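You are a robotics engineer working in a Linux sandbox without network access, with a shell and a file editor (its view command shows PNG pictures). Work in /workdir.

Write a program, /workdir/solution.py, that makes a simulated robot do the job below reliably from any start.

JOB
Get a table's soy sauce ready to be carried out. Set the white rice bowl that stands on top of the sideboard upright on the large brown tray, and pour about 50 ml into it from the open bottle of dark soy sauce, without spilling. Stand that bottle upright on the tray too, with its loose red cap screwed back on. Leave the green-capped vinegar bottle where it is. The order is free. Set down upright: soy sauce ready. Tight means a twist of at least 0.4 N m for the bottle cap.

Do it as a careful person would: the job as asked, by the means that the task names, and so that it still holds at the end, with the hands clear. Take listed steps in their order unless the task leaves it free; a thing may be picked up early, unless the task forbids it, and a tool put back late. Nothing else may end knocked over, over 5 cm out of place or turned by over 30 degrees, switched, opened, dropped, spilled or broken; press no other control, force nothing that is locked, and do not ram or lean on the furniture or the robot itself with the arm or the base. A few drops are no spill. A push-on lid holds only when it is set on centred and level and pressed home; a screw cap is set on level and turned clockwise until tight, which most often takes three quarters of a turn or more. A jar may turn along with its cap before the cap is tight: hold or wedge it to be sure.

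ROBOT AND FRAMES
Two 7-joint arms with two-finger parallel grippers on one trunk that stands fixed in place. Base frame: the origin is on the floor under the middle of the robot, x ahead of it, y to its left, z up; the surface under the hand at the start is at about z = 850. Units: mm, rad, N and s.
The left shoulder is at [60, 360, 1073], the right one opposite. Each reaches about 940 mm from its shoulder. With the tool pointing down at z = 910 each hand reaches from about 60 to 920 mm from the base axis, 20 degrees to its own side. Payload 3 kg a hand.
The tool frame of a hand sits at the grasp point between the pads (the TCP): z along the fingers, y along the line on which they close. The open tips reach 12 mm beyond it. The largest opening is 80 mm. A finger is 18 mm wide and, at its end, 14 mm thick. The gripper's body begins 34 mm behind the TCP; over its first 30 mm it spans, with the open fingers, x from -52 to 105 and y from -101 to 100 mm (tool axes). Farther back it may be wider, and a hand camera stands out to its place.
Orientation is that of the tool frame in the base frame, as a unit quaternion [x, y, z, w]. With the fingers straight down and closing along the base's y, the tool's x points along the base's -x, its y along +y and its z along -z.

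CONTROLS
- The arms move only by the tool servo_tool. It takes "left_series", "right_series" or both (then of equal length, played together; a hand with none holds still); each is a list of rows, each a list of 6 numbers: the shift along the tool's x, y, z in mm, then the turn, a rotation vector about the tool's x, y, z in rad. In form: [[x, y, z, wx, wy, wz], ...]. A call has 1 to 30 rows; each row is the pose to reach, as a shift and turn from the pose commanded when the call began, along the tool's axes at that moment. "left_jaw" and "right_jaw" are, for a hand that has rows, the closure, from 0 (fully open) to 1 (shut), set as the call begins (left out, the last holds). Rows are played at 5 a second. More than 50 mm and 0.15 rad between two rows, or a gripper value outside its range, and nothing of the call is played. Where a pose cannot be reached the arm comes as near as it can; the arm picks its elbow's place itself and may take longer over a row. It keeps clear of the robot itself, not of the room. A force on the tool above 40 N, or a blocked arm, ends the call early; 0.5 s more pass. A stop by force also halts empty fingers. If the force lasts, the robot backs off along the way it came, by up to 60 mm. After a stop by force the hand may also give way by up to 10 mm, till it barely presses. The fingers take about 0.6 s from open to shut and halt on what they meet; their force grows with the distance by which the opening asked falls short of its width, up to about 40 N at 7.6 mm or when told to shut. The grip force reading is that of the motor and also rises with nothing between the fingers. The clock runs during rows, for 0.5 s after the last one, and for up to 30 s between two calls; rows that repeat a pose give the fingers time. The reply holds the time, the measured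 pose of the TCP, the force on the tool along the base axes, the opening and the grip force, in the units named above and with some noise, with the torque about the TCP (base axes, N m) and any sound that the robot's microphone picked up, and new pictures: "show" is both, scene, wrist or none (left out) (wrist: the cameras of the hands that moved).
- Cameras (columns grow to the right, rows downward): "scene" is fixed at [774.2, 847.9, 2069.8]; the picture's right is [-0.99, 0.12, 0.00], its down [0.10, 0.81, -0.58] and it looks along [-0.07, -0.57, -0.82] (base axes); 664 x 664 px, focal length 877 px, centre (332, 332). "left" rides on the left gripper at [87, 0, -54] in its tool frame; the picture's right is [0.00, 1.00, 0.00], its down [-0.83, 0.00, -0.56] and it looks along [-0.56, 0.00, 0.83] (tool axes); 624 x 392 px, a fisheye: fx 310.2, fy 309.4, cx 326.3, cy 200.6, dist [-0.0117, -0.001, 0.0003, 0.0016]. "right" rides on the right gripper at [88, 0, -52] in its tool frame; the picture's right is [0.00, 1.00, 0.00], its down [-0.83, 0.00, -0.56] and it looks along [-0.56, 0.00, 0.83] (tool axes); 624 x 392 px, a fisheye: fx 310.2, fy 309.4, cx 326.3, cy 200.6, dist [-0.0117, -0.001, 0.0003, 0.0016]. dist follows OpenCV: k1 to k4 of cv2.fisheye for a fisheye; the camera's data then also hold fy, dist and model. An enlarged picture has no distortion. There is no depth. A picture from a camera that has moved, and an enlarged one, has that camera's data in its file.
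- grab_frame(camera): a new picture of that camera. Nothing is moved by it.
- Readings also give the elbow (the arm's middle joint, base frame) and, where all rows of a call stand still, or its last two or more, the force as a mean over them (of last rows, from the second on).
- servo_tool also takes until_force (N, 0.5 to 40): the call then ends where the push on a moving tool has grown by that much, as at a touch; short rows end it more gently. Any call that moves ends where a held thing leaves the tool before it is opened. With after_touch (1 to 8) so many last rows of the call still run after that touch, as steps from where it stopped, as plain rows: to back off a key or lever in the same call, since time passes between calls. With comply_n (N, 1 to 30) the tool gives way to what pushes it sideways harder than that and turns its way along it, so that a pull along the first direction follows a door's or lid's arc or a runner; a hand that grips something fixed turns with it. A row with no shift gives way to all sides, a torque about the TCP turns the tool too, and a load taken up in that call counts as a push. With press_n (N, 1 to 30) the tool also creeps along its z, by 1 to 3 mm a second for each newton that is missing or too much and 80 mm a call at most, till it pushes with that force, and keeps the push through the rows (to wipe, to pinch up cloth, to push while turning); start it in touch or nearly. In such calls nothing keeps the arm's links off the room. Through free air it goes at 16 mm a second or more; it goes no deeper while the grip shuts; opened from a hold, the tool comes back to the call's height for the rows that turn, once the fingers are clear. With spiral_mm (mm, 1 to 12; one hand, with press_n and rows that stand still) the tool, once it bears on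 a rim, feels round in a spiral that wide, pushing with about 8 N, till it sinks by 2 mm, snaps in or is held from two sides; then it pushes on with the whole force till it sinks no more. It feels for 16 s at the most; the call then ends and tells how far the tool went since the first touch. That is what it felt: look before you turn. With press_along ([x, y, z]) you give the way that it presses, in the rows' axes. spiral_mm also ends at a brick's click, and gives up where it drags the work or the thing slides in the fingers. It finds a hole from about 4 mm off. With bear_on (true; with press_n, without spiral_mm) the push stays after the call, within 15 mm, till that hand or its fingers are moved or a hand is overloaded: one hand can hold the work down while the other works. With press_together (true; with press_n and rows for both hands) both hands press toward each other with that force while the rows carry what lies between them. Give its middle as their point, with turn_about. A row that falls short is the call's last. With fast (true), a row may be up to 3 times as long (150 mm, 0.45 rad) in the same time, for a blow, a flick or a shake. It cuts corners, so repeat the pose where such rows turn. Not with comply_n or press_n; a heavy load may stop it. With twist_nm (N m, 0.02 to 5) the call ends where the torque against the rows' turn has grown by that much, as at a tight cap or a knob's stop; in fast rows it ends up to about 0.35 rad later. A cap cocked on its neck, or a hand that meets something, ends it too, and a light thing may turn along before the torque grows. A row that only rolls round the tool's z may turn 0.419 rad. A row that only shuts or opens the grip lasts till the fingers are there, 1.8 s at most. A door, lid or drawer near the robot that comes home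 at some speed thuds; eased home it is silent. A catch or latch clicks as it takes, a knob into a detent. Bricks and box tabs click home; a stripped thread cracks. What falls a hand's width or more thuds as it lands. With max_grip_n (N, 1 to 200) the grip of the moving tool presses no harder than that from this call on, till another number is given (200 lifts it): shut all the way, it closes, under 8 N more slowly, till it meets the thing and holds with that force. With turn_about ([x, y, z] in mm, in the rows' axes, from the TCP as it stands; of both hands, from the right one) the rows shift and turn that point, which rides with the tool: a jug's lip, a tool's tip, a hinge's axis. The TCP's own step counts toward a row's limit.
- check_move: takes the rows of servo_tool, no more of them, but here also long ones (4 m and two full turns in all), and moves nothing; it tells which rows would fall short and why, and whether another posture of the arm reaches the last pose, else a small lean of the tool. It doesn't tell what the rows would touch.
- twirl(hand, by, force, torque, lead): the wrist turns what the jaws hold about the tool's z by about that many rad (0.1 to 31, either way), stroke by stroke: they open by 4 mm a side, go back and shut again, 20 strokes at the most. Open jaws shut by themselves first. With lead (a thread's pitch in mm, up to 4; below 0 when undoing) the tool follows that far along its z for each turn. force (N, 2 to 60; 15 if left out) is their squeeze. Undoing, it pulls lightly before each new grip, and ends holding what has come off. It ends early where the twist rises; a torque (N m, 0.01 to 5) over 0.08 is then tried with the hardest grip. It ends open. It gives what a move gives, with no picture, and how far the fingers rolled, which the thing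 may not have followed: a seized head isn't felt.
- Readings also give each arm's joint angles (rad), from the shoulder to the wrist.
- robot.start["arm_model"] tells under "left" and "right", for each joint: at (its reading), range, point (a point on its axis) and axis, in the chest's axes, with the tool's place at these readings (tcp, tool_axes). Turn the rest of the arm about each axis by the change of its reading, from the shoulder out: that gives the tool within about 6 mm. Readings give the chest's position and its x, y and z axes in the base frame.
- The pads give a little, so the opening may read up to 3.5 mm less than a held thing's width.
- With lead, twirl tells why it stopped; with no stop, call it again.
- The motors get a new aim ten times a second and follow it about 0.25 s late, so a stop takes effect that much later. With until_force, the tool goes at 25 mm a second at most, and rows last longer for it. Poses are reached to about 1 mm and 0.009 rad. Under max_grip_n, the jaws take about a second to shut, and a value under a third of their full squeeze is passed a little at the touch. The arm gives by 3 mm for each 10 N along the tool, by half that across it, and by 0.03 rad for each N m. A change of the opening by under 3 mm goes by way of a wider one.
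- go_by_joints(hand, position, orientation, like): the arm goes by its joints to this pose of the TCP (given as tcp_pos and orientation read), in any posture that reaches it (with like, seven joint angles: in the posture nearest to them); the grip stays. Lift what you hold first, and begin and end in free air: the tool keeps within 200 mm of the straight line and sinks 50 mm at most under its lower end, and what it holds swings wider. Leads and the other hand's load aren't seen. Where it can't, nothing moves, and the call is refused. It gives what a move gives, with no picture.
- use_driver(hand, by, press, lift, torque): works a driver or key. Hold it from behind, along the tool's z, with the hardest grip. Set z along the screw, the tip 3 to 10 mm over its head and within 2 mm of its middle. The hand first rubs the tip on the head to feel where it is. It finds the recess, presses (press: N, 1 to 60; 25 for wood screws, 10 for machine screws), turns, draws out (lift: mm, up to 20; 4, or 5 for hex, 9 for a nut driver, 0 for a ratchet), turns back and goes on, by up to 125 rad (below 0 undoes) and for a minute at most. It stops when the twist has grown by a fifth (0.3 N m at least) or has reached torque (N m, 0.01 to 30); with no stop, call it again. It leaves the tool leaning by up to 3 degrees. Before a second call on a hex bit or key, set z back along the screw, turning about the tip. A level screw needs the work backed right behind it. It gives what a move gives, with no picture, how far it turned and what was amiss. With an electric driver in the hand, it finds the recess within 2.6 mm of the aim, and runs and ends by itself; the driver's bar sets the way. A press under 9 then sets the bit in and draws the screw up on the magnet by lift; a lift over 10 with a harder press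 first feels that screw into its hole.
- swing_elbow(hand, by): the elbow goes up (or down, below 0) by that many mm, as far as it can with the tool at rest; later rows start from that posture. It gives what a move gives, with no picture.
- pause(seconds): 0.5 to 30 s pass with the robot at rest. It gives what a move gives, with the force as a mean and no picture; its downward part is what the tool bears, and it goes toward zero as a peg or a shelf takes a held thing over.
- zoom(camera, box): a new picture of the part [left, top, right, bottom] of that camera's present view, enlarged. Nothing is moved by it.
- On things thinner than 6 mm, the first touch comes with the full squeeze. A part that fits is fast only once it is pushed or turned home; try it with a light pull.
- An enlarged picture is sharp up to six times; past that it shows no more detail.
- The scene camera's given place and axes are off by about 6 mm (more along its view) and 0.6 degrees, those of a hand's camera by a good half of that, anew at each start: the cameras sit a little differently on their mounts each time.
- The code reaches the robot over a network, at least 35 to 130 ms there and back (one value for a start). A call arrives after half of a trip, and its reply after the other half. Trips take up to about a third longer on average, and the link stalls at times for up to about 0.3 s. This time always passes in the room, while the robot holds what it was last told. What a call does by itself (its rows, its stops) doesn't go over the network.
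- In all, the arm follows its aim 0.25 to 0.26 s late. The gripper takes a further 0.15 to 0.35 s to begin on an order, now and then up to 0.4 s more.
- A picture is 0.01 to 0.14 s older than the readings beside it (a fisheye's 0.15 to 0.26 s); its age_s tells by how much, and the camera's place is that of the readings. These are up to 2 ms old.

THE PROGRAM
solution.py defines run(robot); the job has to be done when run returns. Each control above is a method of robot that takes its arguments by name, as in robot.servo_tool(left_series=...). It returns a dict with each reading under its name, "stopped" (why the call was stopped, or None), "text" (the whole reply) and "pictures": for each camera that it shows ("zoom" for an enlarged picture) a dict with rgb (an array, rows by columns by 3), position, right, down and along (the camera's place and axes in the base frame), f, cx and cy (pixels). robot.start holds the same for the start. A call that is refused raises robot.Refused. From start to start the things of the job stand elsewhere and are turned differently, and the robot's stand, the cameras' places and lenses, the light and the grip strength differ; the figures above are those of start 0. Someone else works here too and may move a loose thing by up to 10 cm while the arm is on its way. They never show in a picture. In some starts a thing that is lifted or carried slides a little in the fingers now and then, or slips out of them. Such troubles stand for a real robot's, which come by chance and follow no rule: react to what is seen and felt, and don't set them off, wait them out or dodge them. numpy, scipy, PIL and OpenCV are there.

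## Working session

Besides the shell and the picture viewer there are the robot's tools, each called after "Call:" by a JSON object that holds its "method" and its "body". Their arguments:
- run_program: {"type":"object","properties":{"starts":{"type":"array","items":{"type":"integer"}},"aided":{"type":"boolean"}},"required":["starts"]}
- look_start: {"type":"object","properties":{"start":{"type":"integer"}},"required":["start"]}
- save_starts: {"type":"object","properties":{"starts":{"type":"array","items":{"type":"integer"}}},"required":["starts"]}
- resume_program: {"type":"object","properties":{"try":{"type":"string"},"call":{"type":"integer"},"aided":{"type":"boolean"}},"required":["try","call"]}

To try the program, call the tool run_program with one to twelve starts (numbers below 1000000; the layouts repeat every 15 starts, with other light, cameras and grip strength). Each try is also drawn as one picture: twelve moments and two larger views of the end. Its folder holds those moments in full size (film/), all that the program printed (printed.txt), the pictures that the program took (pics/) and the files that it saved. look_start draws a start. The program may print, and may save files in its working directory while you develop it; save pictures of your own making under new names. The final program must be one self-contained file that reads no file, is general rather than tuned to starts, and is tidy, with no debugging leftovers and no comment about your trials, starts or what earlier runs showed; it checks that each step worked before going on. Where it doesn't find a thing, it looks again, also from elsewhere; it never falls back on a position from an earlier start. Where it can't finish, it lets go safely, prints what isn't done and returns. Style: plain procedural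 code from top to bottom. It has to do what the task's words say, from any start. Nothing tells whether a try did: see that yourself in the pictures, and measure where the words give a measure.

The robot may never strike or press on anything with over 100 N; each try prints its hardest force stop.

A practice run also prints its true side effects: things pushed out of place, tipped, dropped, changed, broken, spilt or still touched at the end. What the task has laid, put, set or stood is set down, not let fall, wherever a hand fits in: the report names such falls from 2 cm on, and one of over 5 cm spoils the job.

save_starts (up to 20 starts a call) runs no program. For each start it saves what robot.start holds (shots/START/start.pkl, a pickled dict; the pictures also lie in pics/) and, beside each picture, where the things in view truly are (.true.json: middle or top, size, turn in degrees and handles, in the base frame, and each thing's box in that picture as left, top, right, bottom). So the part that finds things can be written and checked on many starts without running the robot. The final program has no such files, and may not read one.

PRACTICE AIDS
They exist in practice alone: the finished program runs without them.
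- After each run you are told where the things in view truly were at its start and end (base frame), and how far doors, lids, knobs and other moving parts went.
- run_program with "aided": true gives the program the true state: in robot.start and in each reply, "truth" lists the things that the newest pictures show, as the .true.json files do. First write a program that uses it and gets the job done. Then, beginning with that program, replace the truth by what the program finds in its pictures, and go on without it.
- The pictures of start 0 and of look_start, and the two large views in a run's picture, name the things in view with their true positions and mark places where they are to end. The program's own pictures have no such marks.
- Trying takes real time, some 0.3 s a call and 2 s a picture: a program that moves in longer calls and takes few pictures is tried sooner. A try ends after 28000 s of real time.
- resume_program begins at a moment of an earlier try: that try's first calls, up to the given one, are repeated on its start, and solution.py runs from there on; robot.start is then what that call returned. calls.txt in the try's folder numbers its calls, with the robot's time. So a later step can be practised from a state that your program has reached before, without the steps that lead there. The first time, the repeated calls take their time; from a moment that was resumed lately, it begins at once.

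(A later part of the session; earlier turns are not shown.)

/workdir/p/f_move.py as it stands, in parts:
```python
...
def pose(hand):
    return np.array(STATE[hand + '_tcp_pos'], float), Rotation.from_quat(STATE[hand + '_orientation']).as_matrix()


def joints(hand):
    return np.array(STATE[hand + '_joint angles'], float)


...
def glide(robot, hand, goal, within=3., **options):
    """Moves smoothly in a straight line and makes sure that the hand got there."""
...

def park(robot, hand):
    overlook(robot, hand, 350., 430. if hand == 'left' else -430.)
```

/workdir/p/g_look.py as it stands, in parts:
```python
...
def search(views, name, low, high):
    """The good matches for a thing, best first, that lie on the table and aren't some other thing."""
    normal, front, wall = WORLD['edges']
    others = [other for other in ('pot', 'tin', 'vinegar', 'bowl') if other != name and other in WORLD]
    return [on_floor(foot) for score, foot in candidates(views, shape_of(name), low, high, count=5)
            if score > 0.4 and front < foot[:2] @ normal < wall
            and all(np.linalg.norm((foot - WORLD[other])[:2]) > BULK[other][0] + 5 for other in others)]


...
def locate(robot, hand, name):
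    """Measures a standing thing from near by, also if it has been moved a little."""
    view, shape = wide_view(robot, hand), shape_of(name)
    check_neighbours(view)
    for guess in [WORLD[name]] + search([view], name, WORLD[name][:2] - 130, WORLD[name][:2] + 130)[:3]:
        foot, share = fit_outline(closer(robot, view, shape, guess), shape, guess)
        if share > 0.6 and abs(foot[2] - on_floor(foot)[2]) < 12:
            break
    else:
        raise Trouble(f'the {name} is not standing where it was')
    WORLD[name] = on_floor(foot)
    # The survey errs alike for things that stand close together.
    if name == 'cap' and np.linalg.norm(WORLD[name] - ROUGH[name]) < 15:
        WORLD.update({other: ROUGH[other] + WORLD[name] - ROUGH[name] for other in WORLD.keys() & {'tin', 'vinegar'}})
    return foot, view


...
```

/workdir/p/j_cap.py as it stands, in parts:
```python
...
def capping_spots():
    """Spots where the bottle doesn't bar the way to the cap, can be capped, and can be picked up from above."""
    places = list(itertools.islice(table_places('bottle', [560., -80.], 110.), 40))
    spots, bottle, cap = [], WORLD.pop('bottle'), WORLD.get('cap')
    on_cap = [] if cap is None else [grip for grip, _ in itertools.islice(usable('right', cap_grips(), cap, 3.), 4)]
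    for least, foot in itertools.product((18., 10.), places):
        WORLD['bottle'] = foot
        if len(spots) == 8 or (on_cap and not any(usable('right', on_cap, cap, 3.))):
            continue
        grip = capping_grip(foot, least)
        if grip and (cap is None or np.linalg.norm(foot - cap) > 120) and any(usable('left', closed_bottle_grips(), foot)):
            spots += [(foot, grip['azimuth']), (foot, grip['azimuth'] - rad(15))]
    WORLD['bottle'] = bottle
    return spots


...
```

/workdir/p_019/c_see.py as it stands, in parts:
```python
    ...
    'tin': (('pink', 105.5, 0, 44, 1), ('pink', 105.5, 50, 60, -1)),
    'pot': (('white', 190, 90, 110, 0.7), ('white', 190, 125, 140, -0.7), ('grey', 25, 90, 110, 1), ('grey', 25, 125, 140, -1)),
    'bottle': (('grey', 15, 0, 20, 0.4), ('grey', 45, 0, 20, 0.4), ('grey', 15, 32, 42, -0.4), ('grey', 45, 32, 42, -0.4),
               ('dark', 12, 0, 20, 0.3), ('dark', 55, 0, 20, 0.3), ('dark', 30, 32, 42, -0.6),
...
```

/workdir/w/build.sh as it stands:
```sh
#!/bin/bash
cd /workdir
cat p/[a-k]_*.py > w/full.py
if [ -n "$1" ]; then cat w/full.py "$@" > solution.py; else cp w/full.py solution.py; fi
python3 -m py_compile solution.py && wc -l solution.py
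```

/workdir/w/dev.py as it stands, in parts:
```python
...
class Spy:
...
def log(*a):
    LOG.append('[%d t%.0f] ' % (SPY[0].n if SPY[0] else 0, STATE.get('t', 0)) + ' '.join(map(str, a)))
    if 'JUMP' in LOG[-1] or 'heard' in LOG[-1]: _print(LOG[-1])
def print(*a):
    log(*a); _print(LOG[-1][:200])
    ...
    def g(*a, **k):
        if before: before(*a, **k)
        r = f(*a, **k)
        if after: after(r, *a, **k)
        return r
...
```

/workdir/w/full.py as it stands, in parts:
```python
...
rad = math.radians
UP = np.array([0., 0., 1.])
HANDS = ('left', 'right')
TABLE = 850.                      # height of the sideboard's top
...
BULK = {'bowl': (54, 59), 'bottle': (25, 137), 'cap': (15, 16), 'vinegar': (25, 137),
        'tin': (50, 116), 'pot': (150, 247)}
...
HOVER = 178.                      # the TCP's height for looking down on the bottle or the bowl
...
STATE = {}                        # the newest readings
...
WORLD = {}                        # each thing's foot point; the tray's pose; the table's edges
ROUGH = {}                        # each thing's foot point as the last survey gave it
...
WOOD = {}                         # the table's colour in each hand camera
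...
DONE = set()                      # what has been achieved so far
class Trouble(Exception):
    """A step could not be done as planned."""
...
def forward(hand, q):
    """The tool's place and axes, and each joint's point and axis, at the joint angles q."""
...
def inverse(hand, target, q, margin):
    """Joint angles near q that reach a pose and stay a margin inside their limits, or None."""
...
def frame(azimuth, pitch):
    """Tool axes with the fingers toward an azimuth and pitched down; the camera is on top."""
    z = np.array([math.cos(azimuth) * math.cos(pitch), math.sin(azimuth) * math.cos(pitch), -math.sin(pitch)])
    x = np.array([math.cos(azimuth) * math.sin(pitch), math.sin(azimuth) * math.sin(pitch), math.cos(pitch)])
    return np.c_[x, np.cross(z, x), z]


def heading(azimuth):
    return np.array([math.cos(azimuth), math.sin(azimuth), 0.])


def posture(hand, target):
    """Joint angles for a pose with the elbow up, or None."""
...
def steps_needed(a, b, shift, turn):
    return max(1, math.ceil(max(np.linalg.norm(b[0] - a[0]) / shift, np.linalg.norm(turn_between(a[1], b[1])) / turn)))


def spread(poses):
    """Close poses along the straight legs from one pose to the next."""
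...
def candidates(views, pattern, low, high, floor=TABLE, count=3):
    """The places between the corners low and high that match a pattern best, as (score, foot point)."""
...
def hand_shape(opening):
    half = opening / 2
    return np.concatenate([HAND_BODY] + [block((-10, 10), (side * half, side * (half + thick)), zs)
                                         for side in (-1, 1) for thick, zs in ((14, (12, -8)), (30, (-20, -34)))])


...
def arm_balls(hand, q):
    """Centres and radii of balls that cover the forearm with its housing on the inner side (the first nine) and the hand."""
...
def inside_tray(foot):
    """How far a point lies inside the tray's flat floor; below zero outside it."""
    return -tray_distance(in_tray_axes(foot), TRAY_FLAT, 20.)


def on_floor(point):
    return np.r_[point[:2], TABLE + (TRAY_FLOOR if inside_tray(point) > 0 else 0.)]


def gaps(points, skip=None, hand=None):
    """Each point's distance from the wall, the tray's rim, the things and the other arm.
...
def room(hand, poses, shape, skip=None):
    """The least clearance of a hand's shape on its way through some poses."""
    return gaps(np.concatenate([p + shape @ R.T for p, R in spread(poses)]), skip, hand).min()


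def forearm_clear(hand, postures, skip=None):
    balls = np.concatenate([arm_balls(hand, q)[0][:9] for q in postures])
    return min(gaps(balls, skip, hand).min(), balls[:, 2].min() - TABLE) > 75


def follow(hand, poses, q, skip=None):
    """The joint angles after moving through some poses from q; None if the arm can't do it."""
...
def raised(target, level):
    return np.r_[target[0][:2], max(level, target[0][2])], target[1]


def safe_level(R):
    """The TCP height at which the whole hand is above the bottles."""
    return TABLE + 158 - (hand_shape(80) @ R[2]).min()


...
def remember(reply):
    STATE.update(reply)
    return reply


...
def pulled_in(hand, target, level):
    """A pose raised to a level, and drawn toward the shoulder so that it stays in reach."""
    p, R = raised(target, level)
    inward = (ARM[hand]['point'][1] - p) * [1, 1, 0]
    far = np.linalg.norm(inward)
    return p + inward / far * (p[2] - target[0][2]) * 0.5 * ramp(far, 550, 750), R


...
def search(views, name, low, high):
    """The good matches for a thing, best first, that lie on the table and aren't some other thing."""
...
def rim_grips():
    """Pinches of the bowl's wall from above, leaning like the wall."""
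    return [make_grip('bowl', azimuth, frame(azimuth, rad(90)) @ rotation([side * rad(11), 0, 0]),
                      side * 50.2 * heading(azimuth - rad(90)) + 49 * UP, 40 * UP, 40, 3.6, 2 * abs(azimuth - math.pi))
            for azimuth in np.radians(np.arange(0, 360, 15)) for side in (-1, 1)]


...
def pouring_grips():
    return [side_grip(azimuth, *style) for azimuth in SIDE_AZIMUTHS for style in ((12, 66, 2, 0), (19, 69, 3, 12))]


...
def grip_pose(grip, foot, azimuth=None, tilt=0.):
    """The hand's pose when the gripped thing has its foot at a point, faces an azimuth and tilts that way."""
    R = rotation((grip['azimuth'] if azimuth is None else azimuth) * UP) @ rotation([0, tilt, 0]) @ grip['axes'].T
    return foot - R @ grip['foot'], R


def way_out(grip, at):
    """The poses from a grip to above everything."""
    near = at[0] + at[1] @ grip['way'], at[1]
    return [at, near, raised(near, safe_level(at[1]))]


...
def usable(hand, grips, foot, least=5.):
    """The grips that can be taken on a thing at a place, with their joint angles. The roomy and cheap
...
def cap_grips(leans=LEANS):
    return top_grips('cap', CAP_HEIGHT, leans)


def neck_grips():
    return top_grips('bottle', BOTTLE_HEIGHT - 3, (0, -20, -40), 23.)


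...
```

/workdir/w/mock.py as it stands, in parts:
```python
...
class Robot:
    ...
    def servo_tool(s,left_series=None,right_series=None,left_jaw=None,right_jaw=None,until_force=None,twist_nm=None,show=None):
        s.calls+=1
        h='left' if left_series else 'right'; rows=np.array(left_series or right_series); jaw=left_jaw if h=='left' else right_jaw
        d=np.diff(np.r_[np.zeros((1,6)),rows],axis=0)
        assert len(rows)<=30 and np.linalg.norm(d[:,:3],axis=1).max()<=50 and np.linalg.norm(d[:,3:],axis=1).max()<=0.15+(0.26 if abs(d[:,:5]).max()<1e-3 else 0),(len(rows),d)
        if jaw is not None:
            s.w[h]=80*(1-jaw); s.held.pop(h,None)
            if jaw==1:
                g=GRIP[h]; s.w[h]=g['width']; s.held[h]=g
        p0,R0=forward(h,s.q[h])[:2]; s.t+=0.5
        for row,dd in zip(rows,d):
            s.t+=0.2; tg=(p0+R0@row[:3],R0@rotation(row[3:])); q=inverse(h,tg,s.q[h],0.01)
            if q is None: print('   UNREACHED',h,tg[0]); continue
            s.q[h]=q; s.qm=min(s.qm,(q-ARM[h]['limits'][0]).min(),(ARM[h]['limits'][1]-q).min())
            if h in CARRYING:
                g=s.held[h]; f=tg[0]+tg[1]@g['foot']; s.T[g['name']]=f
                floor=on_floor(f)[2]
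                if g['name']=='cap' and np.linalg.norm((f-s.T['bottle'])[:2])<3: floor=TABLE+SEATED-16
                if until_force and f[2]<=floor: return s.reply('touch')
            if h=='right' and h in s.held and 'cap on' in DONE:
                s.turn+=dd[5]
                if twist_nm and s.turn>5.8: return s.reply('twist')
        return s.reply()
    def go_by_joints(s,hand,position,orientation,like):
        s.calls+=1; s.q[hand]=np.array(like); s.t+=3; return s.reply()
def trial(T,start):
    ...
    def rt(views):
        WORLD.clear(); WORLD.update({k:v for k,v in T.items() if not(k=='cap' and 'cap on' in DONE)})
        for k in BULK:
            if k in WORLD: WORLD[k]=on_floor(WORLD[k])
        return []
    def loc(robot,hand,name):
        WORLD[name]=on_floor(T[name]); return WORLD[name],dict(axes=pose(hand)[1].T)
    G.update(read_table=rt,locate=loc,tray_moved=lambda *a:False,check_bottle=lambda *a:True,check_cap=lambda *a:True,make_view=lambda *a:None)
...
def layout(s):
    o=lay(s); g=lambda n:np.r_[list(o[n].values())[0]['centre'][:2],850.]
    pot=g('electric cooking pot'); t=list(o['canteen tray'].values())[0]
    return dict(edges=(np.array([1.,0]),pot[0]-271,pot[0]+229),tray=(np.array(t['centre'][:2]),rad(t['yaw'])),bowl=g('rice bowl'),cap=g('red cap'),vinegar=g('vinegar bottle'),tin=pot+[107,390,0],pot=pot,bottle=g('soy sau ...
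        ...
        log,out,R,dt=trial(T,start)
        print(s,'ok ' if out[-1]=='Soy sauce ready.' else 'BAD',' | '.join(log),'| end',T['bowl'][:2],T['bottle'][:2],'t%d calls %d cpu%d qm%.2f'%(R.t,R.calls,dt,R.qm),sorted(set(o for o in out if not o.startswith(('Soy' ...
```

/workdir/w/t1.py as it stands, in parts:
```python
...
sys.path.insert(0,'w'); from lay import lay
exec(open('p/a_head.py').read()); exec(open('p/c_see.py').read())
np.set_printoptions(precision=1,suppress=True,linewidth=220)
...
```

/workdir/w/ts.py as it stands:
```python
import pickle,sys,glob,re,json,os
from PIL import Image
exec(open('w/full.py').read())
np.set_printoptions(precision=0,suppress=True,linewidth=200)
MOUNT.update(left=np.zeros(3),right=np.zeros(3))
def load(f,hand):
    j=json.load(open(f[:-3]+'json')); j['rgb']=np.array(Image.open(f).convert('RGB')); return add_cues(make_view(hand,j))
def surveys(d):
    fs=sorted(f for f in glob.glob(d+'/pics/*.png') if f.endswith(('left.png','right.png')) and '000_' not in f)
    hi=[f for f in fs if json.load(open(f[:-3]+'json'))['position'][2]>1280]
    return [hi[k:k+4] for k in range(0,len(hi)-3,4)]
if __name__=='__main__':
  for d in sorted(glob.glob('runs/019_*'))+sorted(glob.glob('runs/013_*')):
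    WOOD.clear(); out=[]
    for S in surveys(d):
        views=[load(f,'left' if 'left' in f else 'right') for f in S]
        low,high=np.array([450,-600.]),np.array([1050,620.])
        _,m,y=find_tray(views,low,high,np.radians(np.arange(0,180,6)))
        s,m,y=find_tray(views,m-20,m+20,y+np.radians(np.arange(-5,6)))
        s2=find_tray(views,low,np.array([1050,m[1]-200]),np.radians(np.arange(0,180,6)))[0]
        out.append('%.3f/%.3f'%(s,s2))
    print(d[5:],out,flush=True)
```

```bash
cd /workdir && for s in 63 47 69 62 64 68; do echo "== $s"; cut -c1-170 runs/021_start$s/log.txt | sed -n '/took left bottle/,/put_cap_on/p' | sed '/put_cap_on/,$d' | grep -E "seat left|felt|locate" ; done; cut -c1-120 runs/021_start63/log.txt | grep "pour tilt"
```

```text
== 63
[84 t163] seat left bottle share 0.91 shift [-1.   0.8 -1.1] foot [644.6   8.9 874.4] est tilt 0.1 err [-0.4 -0.1] tilt 0 w 49.5
[88 t175] seat left bottle share 0.95 shift [-1.3 -0.3 -5.8] foot [668.3 395.6 947. ] est tilt 59.1 err [-0.7 58.6] tilt 56 w 48.3
[98 t199] seat left bottle share 0.91 shift [0.2 0.1 1.4] foot [670.1 410.3 926.7] est tilt 75.9 err [ 0.1 65.3] tilt 72 w 48.0
[114 t241] seat left bottle share 0.91 shift [-1.9 -0.1  0.1] foot [ 601.9 -118.1  938. ] est tilt 0.4 err [-1.1  5.9] tilt 6 w 48.0
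[116 t248] felt True foot [ 602.1 -120.   850. ] F [-0.3, -0.6, 0.1]
[120 t251] locate left bottle [ 602.4 -134.8  848.5] share 0.98 err [-0.6 -1.8] tilt 0
== 47
[81 t136] seat left bottle share 0.97 shift [ 1.3 -2.7  2.3] foot [556.1  18.9 875.8] est tilt 1.7 err [ 3.1 -2.1] tilt 1 w 49.0
[85 t150] seat left bottle share 0.97 shift [-1.5  0.1  1.1] foot [682.6 527.2 941.6] est tilt 54.1 err [ 2.6 54.2] tilt 56 w 49.0
[107 t206] seat left bottle share 0.97 shift [ 0.8 -0.2 -1.6] foot [559.4 -78.1 942. ] est tilt 0.2 err [ 2.4 -0.1] tilt 2 w 48.9
[109 t213] felt True foot [559.7 -80.1 850.8] F [-0.8, -0.7, 0.4]
[113 t215] locate left bottle [557.1 -78.  849.9] share 1.00 err [ 1.1 -0. ] tilt 0
== 69
[85 t144] seat left bottle share 0.93 shift [-0.1 -0.6 -0.4] foot [690.1 -28.5 874.7] est tilt 0.4 err [0.1 1.5] tilt 1 w 49.4
[89 t157] seat left bottle share 0.93 shift [-1.3  0.7  1.4] foot [671.  388.5 940.8] est tilt 53.9 err [ 0.  55.5] tilt 54 w 49.4
[112 t215] seat left bottle share 0.93 shift [ 0.9 -0.  -1.9] foot [ 553.7 -130.1  941.2] est tilt 0.2 err [0.7 0.9] tilt 1 w 49.8
[114 t223] felt True foot [ 554.5 -128.6  849.6] F [-0.1, 0.2, -0.4]
[118 t226] locate left bottle [ 553.3 -129.3  849.2] share 1.00 err [-0.7  0.7] tilt 0
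== 62
[82 t142] seat left bottle share 0.98 shift [-0.2 -2.2 -0.1] foot [555.9  20.6 875.3] est tilt 0.3 err [1.9 0.6] tilt 1 w 49.3
[86 t156] seat left bottle share 0.98 shift [-4.7  1.1  1.1] foot [678.6 529.2 939.7] est tilt 54.1 err [ 1.6 55.2] tilt 54 w 49.1
[101 t192] seat left bottle share 0.91 shift [ 0.7 -0.4 -1.4] foot [680.6 544.1 940.8] est tilt 85.6 err [ 1.6 68.1] tilt 84 w 48.1
[114 t230] seat left bottle share 0.97 shift [ 1.5 -0.8 -1.6] foot [555.  -79.3 944.8] est tilt 0.4 err [1.  1.7] tilt 2 w 47.8
[116 t238] felt True foot [556.1 -79.2 850.3] F [0.1, -0.5, -1.0]
[120 t240] locate left bottle [556.8 -83.1 849.3] share 1.00 err [ 1.8 -0.1] tilt 0
== 64
[62 t99] seat left bottle share 0.89 shift [ 0.3 -0.6  2.8] foot [821.6 -21.3 875.4] est tilt 1.9 err [ 0.6 -3.3] tilt 1 w 49.3
[66 t113] seat left bottle share 0.97 shift [-3.2  0.4 -3.9] foot [686.5 502.3 944.6] est tilt 57.4 err [ 0.5 57.3] tilt 57 w 49.7
[89 t170] seat left bottle share 0.91 shift [ 1.1 -1.  -1.7] foot [607.4 -28.9 944.5] est tilt 0.2 err [0.4 1.1] tilt 0 w 49.5
[91 t177] felt True foot [606.5 -30.7 851.9] F [1.2, 0.7, -0.6]
[95 t180] locate left bottle [605.3 -28.4 849.2] share 1.00 err [ 1.3 -0.4] tilt 0
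== 68
[83 t132] seat left bottle share 1.00 shift [-0.8  0.4 -1.6] foot [ 592.5 -116.5  875.2] est tilt 0.4 err [0.5 0.5] tilt 0 w 48.1
[110 t205] seat left bottle share 0.98 shift [-0.2 -0.   0.1] foot [605.6 -39.6 941.6] est tilt 0.5 err [-0.4  0.4] tilt 0 w 47.8
[112 t212] felt True foot [604.5 -41.4 849.8] F [-0.4, 0.8, 1.4]
[116 t216] locate left bottle [603.4 -42.7 849.4] share 1.00 err [-0.6 -0.7] tilt 0
[88 t175] pour tilt 59.1 vol 0.0 share 0.72 [668.8 269.9 854. ] true tilt 56
[89 t178] pour tilt 72.3 vol 0.0 share 0.79 [669.  270.  853.9] true tilt 69
[90 t181] pour tilt 75.1 vol 0.0 share 0.81 [669.  270.  854.2] true tilt 71
[91 t183] pour tilt 77.5 vol 0.0 share 0.75 [668.8 269.9 854. ] true tilt 74
[92 t185] pour tilt 80.0 vol 0.0 share 0.75 [669.  270.1 854.1] true tilt 76
[93 t188] pour tilt 82.6 vol 0.0 share 0.75 [668.9 270.1 853.9] true tilt 79
[94 t190] pour tilt 84.8 vol 0.0 share 0.77 [668.9 270.1 854.3] true tilt 81
[95 t192] pour tilt 87.4 vol 0.1 share 0.77 [669.1 269.8 854.1] true tilt 84
[96 t195] pour tilt 90.0 vol 11.7 share 0.76 [669.1 269.9 854.2] true tilt 86
[98 t199] pour tilt 75.9 vol 18.7 share 0.77 [669.  269.9 854.1] true tilt 72
[99 t200] pour tilt 75.7 vol 18.7 share 0.77 [668.8 270.  853.9] true tilt 72
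[100 t204] pour tilt 87.7 vol 18.7 share 0.78 [669.  269.7 854.2] true tilt 84
[101 t208] pour tilt 93.9 vol 39.8 share 0.73 [669.1 269.5 853.9] true tilt 90
[103 t213] pour tilt 79.6 vol 44.3 share 0.78 [669.  269.8 854.2] true tilt 76
[104 t214] pour tilt 79.6 vol 44.3 share 0.78 [668.4 270.  854.1] true tilt 76
[105 t217] pour tilt 88.4 vol 44.3 share 0.78 [669.  269.7 853.9] true tilt 85
[106 t222] pour tilt 94.6 vol 59.7 share 0.70 [669.3 269.8 854.2] true tilt 91
[108 t227] pour tilt 80.7 vol 51.4 share 0.78 [669.1 270.6 854.1] true tilt 77
[109 t228] pour tilt 80.5 vol 51.4 share 0.82 [669.2 270.1 853.8] true tilt 77
```

```bash
cd /workdir && head -1 runs/021_start69/log.txt | cut -c1-500; cat > w/m4.py <<'EOF'
exec(open('w/mock.py').read().split("if __name__")[0])
np.set_printoptions(precision=2)
start=pickle.load(open('shots/9/start.pkl','rb')); T=layout(9); R=Robot(start,T); remember(R.start)
STATE['left_joint angles']=posture('left',(np.array([350,430,1260.]),frame(math.pi,rad(97))))
WORLD.update(T); WORLD.update(bowl=np.array([673,264,854.]),bottle=np.array([554,-130,850.]),cap=np.array([705,-151,850.]))
S=pickle.load(open('runs/021_start69/saved.pkl','rb')); at=S[-1]['pose']; print(at)
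q=posture('right',at); st=raised(at,safe_level(at[1])); 
def clr(qs): 
    b=np.concatenate([arm_balls('right',a)[0][:9] for a in qs]); return gaps(b,None,'right').min()
def path(poses,q):
    qs=[q]
    for t in spread(poses)[1:]:
        q=inverse('right',t,q,0.08)
        if q is None: return qs,False
        qs.append(q)
    return qs,True
qs,ok=path([at,st],q); print(q,ok,clr(qs),st[0]); q=qs[-1]
goal=(np.array([350,-430,1260.]),frame(math.pi,rad(97))); q1=posture('right',goal)
for level in range(1070,1330,40):
    up=pulled_in('right',st,level); qs,ok=path([st,up],q); sw=np.linspace(qs[-1],q1,12)
    print(level,up[0],ok,qs[-1],clr(qs),'swing',room('right',[forward('right',a)[:2] for a in sw],hand_shape(80)),clr(sw))
EOF
python3 w/m4.py
```

```text
[14 t20] table [] edges (np.float64(494.0), np.float64(984.0)) tray [764. 236.] 3 err [  1. -10.] tilt 0 | bowl [ 763. -179.] err [-13.  -3.] ti; bottle [684. -33.] err [-5. -2.] tilt; cap [786. -66.] ; vinegar [ 860. -184.] ; tin [867. -36.] ; pot [ 757. -422.] 
(array([ 707.3, -144.8,  903.1]), array([[ 0.32,  0.94, -0.14],
       [ 0.86, -0.35, -0.38],
       [-0.41,  0.01, -0.91]]))
[ 1.16  1.33 -1.35  1.28  0.87  1.55  1.88] True 127.10307969179469 [ 707.3  -144.8  1023.31]
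1070 [ 692.66 -149.67 1070.  ] True [ 1.15  1.14 -1.49  1.17  0.74  1.79  1.84] 213.62604579421514 swing -45.069333185810365 97.96128039779438
1110 [ 680.12 -153.83 1110.  ] True [ 1.17  1.1  -1.53  1.16  0.71  1.84  1.82] 213.62604579421514 swing -21.239211978534513 92.7675801320546
1150 [ 667.59 -158.   1150.  ] True [ 1.18  1.05 -1.57  1.14  0.67  1.9   1.81] 213.62604579421514 swing -5.393923094717479 86.38429944664233
1190 [ 655.05 -162.17 1190.  ] True [ 1.18  1.   -1.6   1.09  0.64  1.96  1.8 ] 213.62604579421514 swing -13.241476055225576 78.86097569364676
1230 [ 642.51 -166.34 1230.  ] True [ 1.15  0.96 -1.62  1.01  0.61  2.04  1.79] 213.62604579421514 swing -22.600004826299028 70.1429731705482
1270 [ 629.97 -170.51 1270.  ] True [ 1.1   0.91 -1.61  0.88  0.6   2.13  1.79] 213.62604579421514 swing -34.682355863623684 59.93091287657103
1310 [ 617.43 -174.68 1310.  ] True [ 0.96  0.86 -1.57  0.65  0.61  2.27  1.82] 213.62604579421514 swing -43.560584952477484 43.8576939535356
```

```bash
cd /workdir && python3 - <<'EOF'
import sys; sys.path.insert(0,'w'); from ed import *
cut('p/f_move.py','def fly','def park','''def swing_over(robot, hand, goal, q):
    """Rises till the arm can swing by its joints to above a pose, and does so. Tells whether it could."""
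    for level in range(int(TABLE) + 220, int(TABLE) + 480, 40):
        up, over = pulled_in(hand, pose(hand), level), pulled_in(hand, goal, level)
        q0, q1 = follow(hand, [pose(hand), up], joints(hand)), follow(hand, [goal, over], q)
        if q0 is None or q1 is None:
            continue
        swing = np.linspace(q0, q1, 12)
        if room(hand, [forward(hand, angles)[:2] for angles in swing], hand_shape(80)) < 45 or not forearm_clear(hand, swing):
            continue
        glide(robot, hand, up)
        try:
            reply = remember(robot.go_by_joints(hand=hand, position=over[0].tolist(), like=q1.tolist(),
                                                orientation=Rotation.from_matrix(over[1]).as_quat().tolist()))
        except robot.Refused:
            continue
        if reply['stopped']:
            raise Trouble(f"the {hand} hand was stopped: {reply['stopped']}")
        return True
    return False


def high_pose(x, y, pitch=rad(97)):
    """A pose from which a hand's camera overlooks the table."""
    return np.array([x, y, TABLE + 410]), frame(math.pi, pitch)


def fly(robot, hand, goal, q):
    """Takes an empty hand over everything to a pose that is also above everything, into the posture q.
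    Where the direct swing isn't clear, it goes by way of a high pose near the robot."""
    if q is None:
        raise Trouble(f'the {hand} hand does not reach that far')
    glide(robot, hand, raised(pose(hand), safe_level(pose(hand)[1])))
    stopovers = [high_pose(400., y if hand == 'left' else -y) for y in (100., 250., -50.)]
    while not swing_over(robot, hand, goal, q):
        if not stopovers:
            raise Trouble(f'no way was found for the {hand} arm')
        stopover = stopovers.pop(0)
        swing_over(robot, hand, stopover, posture(hand, stopover))
    glide(robot, hand, goal)


def overlook(robot, hand, *place):
    target = high_pose(*place)
    if steps_needed(pose(hand), target, 3., 0.015) > 1:
        fly(robot, hand, target, posture(hand, target))


''')
EOF
w/build.sh; cat > w/m5.py <<'EOF'
import sys
exec(open('w/mock.py').read().split("if __name__")[0])
# from many usable grips: can the arm get parked, and get there from its park?
rng=np.random.default_rng(int(sys.argv[1])); tot=0; res={}
sw0=swing_over; cnt=[0]
def swing_over(*a): cnt[0]+=1; return sw0(*a)
for it in range(int(sys.argv[2])):
    s=rng.integers(15); start=pickle.load(open(f'shots/{s}/start.pkl','rb')); T=layout(s); R=Robot(start,T)
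    for h in HANDS: R.q[h]=posture(h,high_pose(350,430 if h=='left' else -430))
    remember(R.reply()); WORLD.clear(); WORLD.update(T)
    hand=HANDS[rng.integers(2)]; kind=rng.integers(3)
    grips=[rim_grips(),cap_grips(),pouring_grips() if hand=='left' else neck_grips()][kind]; g=grips[rng.integers(len(grips))]; n=g['name']
    foot=on_floor(np.array([rng.uniform(520,850),rng.uniform(-400,0) if hand=='right' else rng.uniform(-250,420),850]))
    if gaps(foot[None],n)[0]<BULK[n][0]+10: continue
    WORLD[n]=foot; u=next(usable(hand,[g],foot),None)
    if u is None: continue
    way=way_out(g,grip_pose(g,foot)); q=follow(hand,way,u[1]); out=[]
    for back in (0,1):
        cnt[0]=0
        try:
            if back: R.q[hand]=q; remember(R.reply()); park(R,hand)
            else: fly(R,hand,way[2],q)
            out.append(cnt[0])
        except Trouble as e: out.append('X')
    res[tuple(out)]=res.get(tuple(out),0)+1
    if 'X' in out: print(s,hand,n,foot,round(math.degrees(g['azimuth'])),round(g['cost']),out,np.round(q,2).tolist())
print(res)
EOF
export OMP_NUM_THREADS=1; (timeout 500 python3 w/m5.py 1 1500 > w/m_a.txt & timeout 500 python3 w/m5.py 2 1500 > w/m_b.txt; wait); cat w/m_a.txt w/m_b.txt | tail -40
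```

```text
1365 solution.py
   UNREACHED right [ 536.   -5. 1029.]
   UNREACHED right [ 537.   -4. 1023.]
   UNREACHED right [ 536.   -5. 1029.]
   UNREACHED right [ 537.   -4. 1023.]
   UNREACHED right [ 535.   -5. 1036.]
   UNREACHED right [ 536.   -5. 1027.]
   UNREACHED right [ 537.   -4. 1023.]
13 right bottle [537.  -4. 850.] 55 23 ['X', 1] [-0.33, 0.11, 0.97, 2.23, 0.05, 0.51, -3.52]
{(1, 1): 395, (3, 3): 3, ('X', 1): 1}
{(1, 1): 403, (3, 3): 1}
```

```bash
cd /workdir && python3 - <<'EOF'
import glob,re,sys,numpy as np
sys.path.insert(0,'w'); from lay import lay
np.set_printoptions(precision=0,suppress=True)
for d in sorted(glob.glob('runs/021_*'))+sorted(glob.glob('runs/019_*')):
    s=int(d[14:]); o=lay(s%15); g=lambda n:np.array(list(o[n].values())[0]['centre'][:2])
    T=dict(vinegar=g('vinegar bottle'),tin=g('electric cooking pot')+[107,390],pot=g('electric cooking pot'),cap=g('red cap'))
    txt=open(d+('/log.txt' if '021' in d else '/printed.txt')).read()
    L=[l for l in txt.split('\n') if ' table ' in l]
    out=[]
    for l in (L[0],L[-1]):
        out.append(' '.join('%s%s'%(n[0],np.array([float(x) for x in m[1].split()])-T[n]) for n in T if (m:=re.search(n+r' \[([^\]]*)\]',l.split('|')[1]))))
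    print(s,' || '.join(out))
EOF
```

```text
47 v[7. 1.] t[6. 2.] p[-6.  6.] c[4. 5.] || v[ 1. -2.] t[ 0. -1.] p[-3.  0.]
60 v[-4. -5.] t[-7. -4.] p[-10.   3.] c[-7. -4.] || v[-5. -2.] t[-5. -4.] p[-5.  0.]
61 v[ 2. -3.] t[-1. -2.] p[-1. -4.] c[ 2. -2.] || v[0. 0.] t[ 0. -2.] p[-3. -4.]
62 v[-2.  1.] t[-3.  2.] p[-9.  3.] c[-2.  2.] || v[-2.  1.] t[-3.  2.] p[-6.  0.]
63 v[ 2. -2.] t[-2.  2.] p[-5.  3.] c[-1. -1.] || v[ 3. -2.] t[-1.  2.] p[-4.  6.]
64 v[6. 1.] t[3. 2.] p[-6.  3.] c[3. 2.] || v[5. 1.] t[2. 2.] p[-1.  0.]
65 v[-1. -2.] t[-3. -3.] p[-3. -2.] c[-1. -4.] || v[-2.  1.] t[-1.  0.] p[-1.  1.]
68 v[-4.  3.] t[-6.  2.] p[-9.  6.] c[-4. -2.] || v[-3.  3.] t[-5.  5.] p[-8.  6.]
69 v[-14.  -4.] t[-11.  -6.] p[-14.  -2.] c[-8. -6.] || v[-14.  -4.] t[-11.  -6.] p[-14.  -2.] c[-8. -6.]
71 v[-7.  1.] t[-5. -1.] p[-11.   6.] c[-4. -1.] || v[-5.  1.] t[-3. -1.] p[-9.  3.]
72 v[ 4. -3.] t[ 5. -2.] p[-4.  2.] c[4. 1.] || v[-1.  0.] t[0. 1.] p[ 0. -1.]
73 v[-4.  4.] t[-5.  2.] p[-8.  3.] c[-4.  2.] || v[-2.  1.] t[-3.  2.] p[-3.  0.]
30 v[-8.  1.] t[-11.   2.] p[-11.   9.] c[-8. -1.] || v[-6. -2.] t[-6. -1.] p[-6.  3.]
32 v[ 3. -2.] t[ 2. -1.] p[-4.  3.] c[ 3. -1.] || v[-2. -2.] t[ 0. -1.] p[-9.  3.] c[-2. -1.]
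33 v[-2.  1.] t[-3.  2.] p[-6.  9.] c[-2.  2.] || v[-2. -2.] t[-3. -1.] p[-6.  6.]
34 v[ 3. -2.] t[-3. -4.] p[-9. -3.] c[ 0. -1.] || v[-1. -2.] t[-1. -4.] p[-7.  0.]
36 v[-2.  0.] t[-3. -2.] p[0. 2.] c[-2. -2.] || v[-4.  0.] t[-2. -2.] p[-2. -1.]
37 v[ 3. -4.] t[ 4. -2.] p[ 4. -4.] c[ 3. -3.] || v[ 1. -1.] t[ 2. -2.] p[ 2. -1.]
39 v[ 2. -1.] t[-1. -3.] p[-13.  -5.] c[-1.  0.] || v[-3. -1.] t[ 0. -3.] p[-6.  4.]
40 v[-3. -1.] t[-5. -1.] p[-8.  3.] c[-3.  0.] || v[-4. -1.] t[-3. -1.] p[-3.  0.]
41 v[ 4. -2.] t[ 0. -1.] p[-3. -3.] c[ 1. -1.] || v[1. 1.] t[ 0. -1.] p[-3.  0.]
42 v[3. 6.] t[4. 4.] p[1. 5.] c[6. 4.] || v[1. 0.] t[-1.  1.] p[-4.  2.]
43 v[ 1. -2.] t[ 0. -1.] p[-6. -3.] c[ 1. -1.] || v[-2. -2.] t[ 0. -1.] p[-9.  0.]
44 v[ 5. -2.] t[5. 2.] p[-7.  0.] c[2. 2.] || v[0. 1.] t[0. 2.] p[-3.  0.]
```

```bash
cd /workdir && python3 - <<'EOF'
import sys; sys.path.insert(0,'w'); from ed import *
sub('p/j_cap.py',"""        WORLD['bottle'] = foot
        if len(spots)""","""        WORLD['bottle'] = foot + least * UP
        if len(spots)""")
sub('p/g_look.py',"ROUGH[name]) < 15","ROUGH[name]) < 20")
EOF
w/build.sh; cat > w/m6.py <<'EOF'
"""noisy mock"""
import sys
src=open('w/mock.py').read().split("if __name__")[0]
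src=src.replace("            if k in WORLD: WORLD[k]=on_floor(WORLD[k])\n","""            if k in WORLD: WORLD[k]=ROUGH[k]=on_floor(WORLD[k]+np.r_[(BIAS[k]*(0.6 if 'right camera' in DONE else 1)+RNG.normal(0,1,2)),0])
        WORLD['tray']=(T['tray'][0]+BIAS['tray']+RNG.normal(0,1.5,2),T['tray'][1]+RNG.normal(0,0.01))
""")
src=src.replace("        WORLD[name]=on_floor(T[name]); return","""        WORLD[name]=on_floor(T[name]+np.r_[RNG.normal(0,0.3,2),0])
        if name == 'cap' and np.linalg.norm(WORLD[name] - ROUGH[name]) < 20:
            WORLD.update({other: ROUGH[other] + WORLD[name] - ROUGH[name] for other in WORLD.keys() & {'tin', 'vinegar'}})
        return""")
src=src.replace("    vol=[0]\n","    vol=[0]\n    def cal(robot,hand,name,az):\n        t=(WORLD[name]+HOVER*UP,frame(az-rad(55),rad(90))); fly(robot,hand,t,posture(hand,t))\n        for a in (55,0): glide(robot,hand,(t[0],frame(az+rad(a),rad(90))))\n        loc(robot,hand,name); DONE.add(hand+' camera')\n    G['calibrate']=cal\n")
src=src.replace("if until_force and f[2]<=floor: return s.reply('touch')","if until_force and f[2]<=floor:\n                    if floor<900: s.T[g['name']]=f+np.r_[RNG.normal(0,3,2),0]\n                    return s.reply('touch')")
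exec(src)
for s in [int(a) for a in sys.argv[1:] if a.isdigit()]:
    RNG=rng=np.random.default_rng(s)
    start=pickle.load(open(f'shots/{s%60}/start.pkl','rb')); T=layout(s%15)
    c=rng.normal(0,[5,3]); BIAS={k:c+rng.normal(0,1.5,2) for k in BULK}; BIAS['tray']=rng.normal(0,4,2); BIAS['pot']=BIAS['pot']+[-5,3]
    WORLD.clear(); WORLD.update(T)
    if rng.random()<0.6:
        while 1:
            p=T['bowl']+rng.uniform(45,100)*heading(rng.uniform(0,7))
            if gaps(p[None],'bowl')[0]>BULK['bowl'][0]+15 and p[0]>T['edges'][1]+BULK['bowl'][0] and inside_tray(p)<0: break
        T['bowl']=p
    try: log,out,R,dt=trial(T,start)
    except Exception as e:
        import traceback; globals().pop('print',None); print(s,'CRASH',traceback.format_exc()[-600:]); continue
    print(s,'ok ' if out[-1]=='Soy sauce ready.' else 'BAD',' | '.join(log),'| end',T['bowl'][:2],T['bottle'][:2],'t%d cpu%d'%(R.t,dt),[o[14:] for o in out if not o.startswith(('Soy','The bowl holds'))],flush=True)
EOF
cat > w/rep.sh <<'EOF'
cat w/m_a.txt w/m_b.txt | grep -c " ok "; cat w/m_a.txt w/m_b.txt | grep -v " ok " | cut -c1-700; cat w/m_a.txt w/m_b.txt | grep " ok " | grep -v '\[\]$' | sed 's/ ok .*cpu[0-9]*//' | awk '{printf "%s(L%d)", $1, $1%15; $1=""; print}' | sort -k2 | cut -c1-200
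EOF
export OMP_NUM_THREADS=1; (python3 w/m6.py $(seq 100 2 219) > w/m_a.txt & python3 w/m6.py $(seq 101 2 219) > w/m_b.txt; wait); bash w/rep.sh
```

```text
1365 solution.py
120
122(L2) ['no place was found for the bowl.']
219(L9) ['no place was found for the bowl.']
181(L1) ['no way was found for the right arm.']
123(L3) ['the cap has to be gripped another way.']
138(L3) ['the cap has to be gripped another way.']
167(L2) ['the cap has to be gripped another way.']
168(L3) ['the cap has to be gripped another way.']
198(L3) ['the cap has to be gripped another way.']
```

```bash
cd /workdir && grep -h "^181" w/m_*.txt; cat >> w/m4.py <<'EOF'
R.q['left']=np.array(STATE['left_joint angles']); R.q['right']=q; remember(R.reply()); park(R,'right'); print('parked',pose('right')[0])
EOF
python3 w/m4.py | tail -1; export OMP_NUM_THREADS=1; (python3 w/m6.py $(seq 220 2 339) > w/m_a.txt & python3 w/m6.py $(seq 221 2 339) > w/m_b.txt; wait); bash w/rep.sh
```

```text
181 ok  R bowl@574,-402 az135 p90 r29 | R bowl@573,-400 az165 p90 r28 | L bowl@592,-85 az180 p90 r39 | L bottle@730,-141 az-65 p12 r32 | R cap@654,-160 az265 p90 r45 | L bottle@561,-274 az-80 p8 r37 | L bottle@561,-273 az190 p102 r75 | end [675. 327.] [660. 120.] t382 cpu11 ['no way was found for the right arm.']
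parked [ 350.02 -430.01 1259.71]
120
333(L3) ['the bowl has to be gripped another way.', 'the bowl has to be gripped another way.', 'the cap has to be gripped another way.']
242(L2) ['the bowl has to be gripped another way.', 'the cap has to be gripped another way.']
302(L2) ['the cap has to be gripped another way.']
303(L3) ['the cap has to be gripped another way.']
317(L2) ['the cap has to be gripped another way.']
```

```bash
cd /workdir && cat > w/ts4.py <<'EOF'
exec(open('w/ts.py').read().split("if __name__")[0])
for d in sys.argv[1:]:
    WOOD.clear(); out=[]; SS=surveys(d)
    for S,closed in ((SS[0],0),(SS[-1],1)):
        views=[load(f,'left' if 'left' in f else 'right') for f in S]
        low,high=np.array([450,-600.]),np.array([1050,620.])
        out.append(' '.join('%s %.2f/%.2f'%(n[:4],*[c[0] for c in candidates(views,n,low,high,count=2)]) for n in (('closed bottle','cap','bowl') if closed else ('closed bottle','cap','bottle','bowl','tin','vinegar','pot'))))
    print(d[5:],' || '.join(out),flush=True)
EOF
export OMP_NUM_THREADS=1; (python3 w/ts4.py runs/021_* > w/m_a.txt & python3 w/ts4.py runs/019_* > w/m_b.txt; wait); cat w/m_a.txt w/m_b.txt
```

```text
021_start47 clos 0.23/0.23 cap 0.85/0.03 bott 1.03/0.71 bowl 0.88/0.22 tin 0.78/0.26 vine 0.87/0.03 pot 0.75/0.41 || clos 0.96/0.01 cap 0.24/0.21 bowl 0.61/0.22
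021_start60 clos 0.23/0.23 cap 0.68/0.04 bott 0.90/0.62 bowl 0.85/0.23 tin 0.71/0.23 vine 0.68/0.07 pot 0.69/0.40 || clos 0.85/0.02 cap 0.18/0.18 bowl 0.67/0.23
021_start61 clos 0.23/0.23 cap 0.88/0.02 bott 0.65/0.62 bowl 0.90/0.25 tin 0.73/0.20 vine 0.87/0.05 pot 0.76/0.39 || clos 0.91/0.00 cap 0.18/0.18 bowl 0.66/0.23
021_start62 clos 0.23/0.23 cap 0.84/0.03 bott 0.99/0.68 bowl 0.90/0.22 tin 0.76/0.24 vine 0.84/0.04 pot 0.76/0.41 || clos 0.97/0.02 cap 0.24/0.22 bowl 0.65/0.21
021_start63 clos 0.23/0.23 cap 0.80/0.02 bott 1.00/0.64 bowl 0.85/0.24 tin 0.56/0.23 vine 0.77/0.01 pot 0.61/0.40 || clos 0.92/0.01 cap 0.19/0.18 bowl 0.61/0.21
021_start64 clos 0.23/0.22 cap 0.89/0.03 bott 0.94/0.56 bowl 0.85/0.20 tin 0.69/0.22 vine 0.87/0.00 pot 0.58/0.40 || clos 0.89/0.02 cap 0.18/0.17 bowl 0.65/0.19
021_start65 clos 0.23/0.22 cap 0.89/0.05 bott 0.88/0.60 bowl 0.90/0.21 tin 0.77/0.29 vine 0.89/0.00 pot 0.78/0.41 || clos 0.93/0.02 cap 0.25/0.23 bowl 0.58/0.20
021_start68 clos 0.22/0.21 cap 0.68/0.03 bott 1.07/0.53 bowl 0.89/0.22 tin 0.71/0.26 vine 0.87/0.01 pot 0.67/0.38 || clos 0.94/0.01 cap 0.18/0.18 bowl 0.69/0.23
021_start69 clos 0.23/0.22 cap 0.68/0.03 bott 0.69/0.46 bowl 0.83/0.21 tin 0.78/0.25 vine 0.67/0.00 pot 0.83/0.38 || clos 0.23/0.22 cap 0.68/0.03 bowl 0.83/0.21
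021_start71 clos 0.23/0.22 cap 0.89/0.03 bott 1.16/0.64 bowl 0.92/0.21 tin 0.80/0.24 vine 0.88/0.00 pot 0.79/0.43 || clos 0.90/0.01 cap 0.18/0.18 bowl 0.71/0.20
021_start72 clos 0.23/0.23 cap 0.76/0.03 bott 0.90/0.57 bowl 0.88/0.25 tin 0.72/0.27 vine 0.88/0.00 pot 0.72/0.47 || clos 0.93/0.02 cap 0.24/0.23 bowl 0.58/0.22
021_start73 clos 0.23/0.22 cap 0.92/0.05 bott 0.66/0.56 bowl 0.89/0.22 tin 0.80/0.21 vine 0.92/0.00 pot 0.74/0.41 || clos 0.91/0.04 cap 0.18/0.18 bowl 0.69/0.21
019_start30 clos 0.23/0.23 cap 0.68/0.03 bott 0.98/0.61 bowl 0.91/0.23 tin 0.63/0.20 vine 0.72/0.00 pot 0.72/0.41 || clos 0.90/0.02 cap 0.18/0.18 bowl 0.72/0.23
019_start32 clos 0.23/0.23 cap 0.87/0.04 bott 0.98/0.65 bowl 0.91/0.22 tin 0.78/0.24 vine 0.90/0.00 pot 0.70/0.44 || clos 0.23/0.23 cap 0.85/0.04 bowl 0.65/0.22
019_start33 clos 0.23/0.23 cap 0.85/0.03 bott 1.04/0.68 bowl 0.82/0.23 tin 0.71/0.22 vine 0.81/0.02 pot 0.69/0.42 || clos 0.89/0.01 cap 0.21/0.18 bowl 0.56/0.22
019_start34 clos 0.23/0.23 cap 0.86/0.04 bott 0.91/0.54 bowl 0.81/0.21 tin 0.63/0.23 vine 0.84/0.03 pot 0.59/0.41 || clos 0.92/0.01 cap 0.18/0.17 bowl 0.69/0.21
019_start36 clos 0.22/0.22 cap 0.71/0.02 bott 0.87/0.56 bowl 0.84/0.25 tin 0.81/0.23 vine 0.93/0.00 pot 0.79/0.43 || clos 0.94/0.01 cap 0.18/0.18 bowl 0.69/0.24
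019_start37 clos 0.23/0.22 cap 0.92/0.03 bott 1.05/0.56 bowl 0.92/0.23 tin 0.80/0.28 vine 0.89/0.00 pot 0.75/0.43 || clos 0.90/0.01 cap 0.20/0.18 bowl 0.70/0.22
019_start39 clos 0.23/0.23 cap 0.71/0.02 bott 0.74/0.50 bowl 0.87/0.22 tin 0.80/0.23 vine 0.67/0.00 pot 0.69/0.41 || clos 0.91/0.01 cap 0.19/0.18 bowl 0.50/0.22
019_start40 clos 0.23/0.22 cap 0.85/0.03 bott 0.90/0.55 bowl 0.87/0.29 tin 0.69/0.27 vine 0.83/0.12 pot 0.71/0.39 || clos 0.91/0.03 cap 0.18/0.17 bowl 0.57/0.30
019_start41 clos 0.23/0.23 cap 0.80/0.04 bott 1.06/0.63 bowl 0.86/0.22 tin 0.75/0.30 vine 0.82/0.00 pot 0.71/0.42 || clos 0.87/0.02 cap 0.18/0.17 bowl 0.64/0.20
019_start42 clos 0.23/0.23 cap 0.70/0.02 bott 0.93/0.57 bowl 0.86/0.23 tin 0.77/0.24 vine 0.86/0.00 pot 0.77/0.45 || clos 0.94/0.01 cap 0.24/0.22 bowl 0.67/0.24
019_start43 clos 0.22/0.22 cap 0.82/0.03 bott 0.64/0.57 bowl 0.77/0.21 tin 0.78/0.25 vine 0.85/0.00 pot 0.71/0.40 || clos 0.86/0.03 cap 0.18/0.18 bowl 0.65/0.20
019_start44 clos 0.23/0.23 cap 0.82/0.02 bott 1.13/0.62 bowl 0.83/0.21 tin 0.78/0.25 vine 0.84/0.00 pot 0.71/0.43 || clos 0.90/0.02 cap 0.18/0.17 bowl 0.64/0.20
```

```bash
cd /workdir && python3 - <<'EOF'
import sys; sys.path.insert(0,'w'); from ed import *
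sub('p/g_look.py',"if score > 0.4 and front","if score > 0.35 and front")
EOF
w/build.sh; awk 'length>125{print FILENAME": "FNR": "length}' solution.py; python3 -m pyflakes solution.py 2>&1 | head; python3 - <<'EOF'
import re,ast
s=open('/workdir/solution.py').read(); t=ast.parse(s)
names=[n.name for n in t.body if isinstance(n,(ast.FunctionDef,ast.ClassDef))]+[x.id for n in t.body if isinstance(n,ast.Assign) for tg in n.targets for x in ast.walk(tg) if isinstance(x,ast.Name)]
print([n for n in names if len(re.findall(r'\b'+n+r'\b',s))<2])
EOF
grep -n "#" solution.py | grep -v -- "-----" | cut -c1-150; grep -n -i -E "start [0-9]|trial|debug|truth|open\(" solution.py
```

```text
1365 solution.py
solution.py: 219: 128
solution.py: 562: 126
python3.13: No module named pyflakes
['run']
18:TABLE = 850.                      # height of the sideboard's top
19:TRAY_FLOOR, TRAY_RIM = 4., 22.    # above the table
23:RING_HEIGHT = 115.5               # the red ring under the bottle's thread
25:SEATED, CLOSED = 139., 136.3      # the cap's top over the bottle's foot, before and after screwing
27:# Radius and height of the upright cylinder that holds each thing.
31:SEEN_Y = (-600., 620.)            # the stretch of the sideboard that is looked over and worked on
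32:LIFT = 25.                        # a carried thing's least height over its floor
33:HOVER = 178.                      # the TCP's height for looking down on the bottle or the bowl
34:WANTED = 50.                      # ml of sauce
35:TIGHT = 0.6                       # N m aimed for on the cap
37:STATE = {}                        # the newest readings
38:ARM = {}                          # each arm's kinematic model
39:WORLD = {}                        # each thing's foot point; the tray's pose; the table's edges
40:ROUGH = {}                        # each thing's foot point as the last survey gave it
41:MOUNT = {}                        # each hand camera's offset from its given place, in its own axes
42:WOOD = {}                         # the table's colour in each hand camera
43:GRIP = {}                         # the grip that each hand has on a thing, or is about to take
44:FAILED = []                       # the grips that could not be taken
45:CARRYING = set()                  # the hands that have lifted their thing
46:TURNS = []                        # how far each stroke has turned the cap
47:DONE = set()                      # what has been achieved so far
212:# What each thing looks like: level annuli as (cue, height over the foot, inner radius, outer radius, weight).
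306:# The circles (radius, height over the foot) whose outline is fitted.
378:# Points that fill the gripper's body, its mount, the camera and the wrist, in tool axes.
699:    # The survey errs alike for things that stand close together.
869:    # The fingers centre the thing between them; across them it stays where it stood.
978:# The bowl's inner wall as (radius, height over its foot), and the bottle's outer wall likewise.
982:FLOW = 6.2 / rad(1)               # ml that leave the bottle for each further rad of tilt
1075:STROKE = rad(30)                  # the screwing hand turns this far to either side of the holding hand's line
1076:LEAD = 3. / (2 * math.pi)         # mm that the cap sinks for each rad
```

```bash
cd /workdir && sed -n '219p;562p' solution.py && python3 - <<'EOF'
import sys; sys.path.insert(0,'w'); from ed import *
sub('p/c_see.py',"""    'pot': (('white', 190, 90, 110, 0.7), ('white', 190, 125, 140, -0.7), ('grey', 25, 90, 110, 1), ('grey', 25, 125, 140, -1)),""",
"""    'pot': (('white', 190, 90, 110, 0.7), ('white', 190, 125, 140, -0.7),
            ('grey', 25, 90, 110, 1), ('grey', 25, 125, 140, -1)),""")
sub('p/f_move.py',"""        if room(hand, [forward(hand, angles)[:2] for angles in swing], hand_shape(80)) < 45 or not forearm_clear(hand, swing):""",
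"""        poses = [forward(hand, angles)[:2] for angles in swing]
        if room(hand, poses, hand_shape(80)) < 45 or not forearm_clear(hand, swing):""")
EOF
w/build.sh; OMP_NUM_THREADS=1 python3 w/mock.py 9 | cut -c1-60; rm -rf p_022; cp -r p p_022; md5sum solution.py
```

```text
    'pot': (('white', 190, 90, 110, 0.7), ('white', 190, 125, 140, -0.7), ('grey', 25, 90, 110, 1), ('grey', 25, 125, 140, -1)),
        if room(hand, [forward(hand, angles)[:2] for angles in swing], hand_shape(80)) < 45 or not forearm_clear(hand, swing):
1367 solution.py
9 ok  R bowl@776,-176 az105 p90 r26 | L bowl@590,-130 az165 
5cabf984f7a494c36f30b541031fd6a4  solution.py
```

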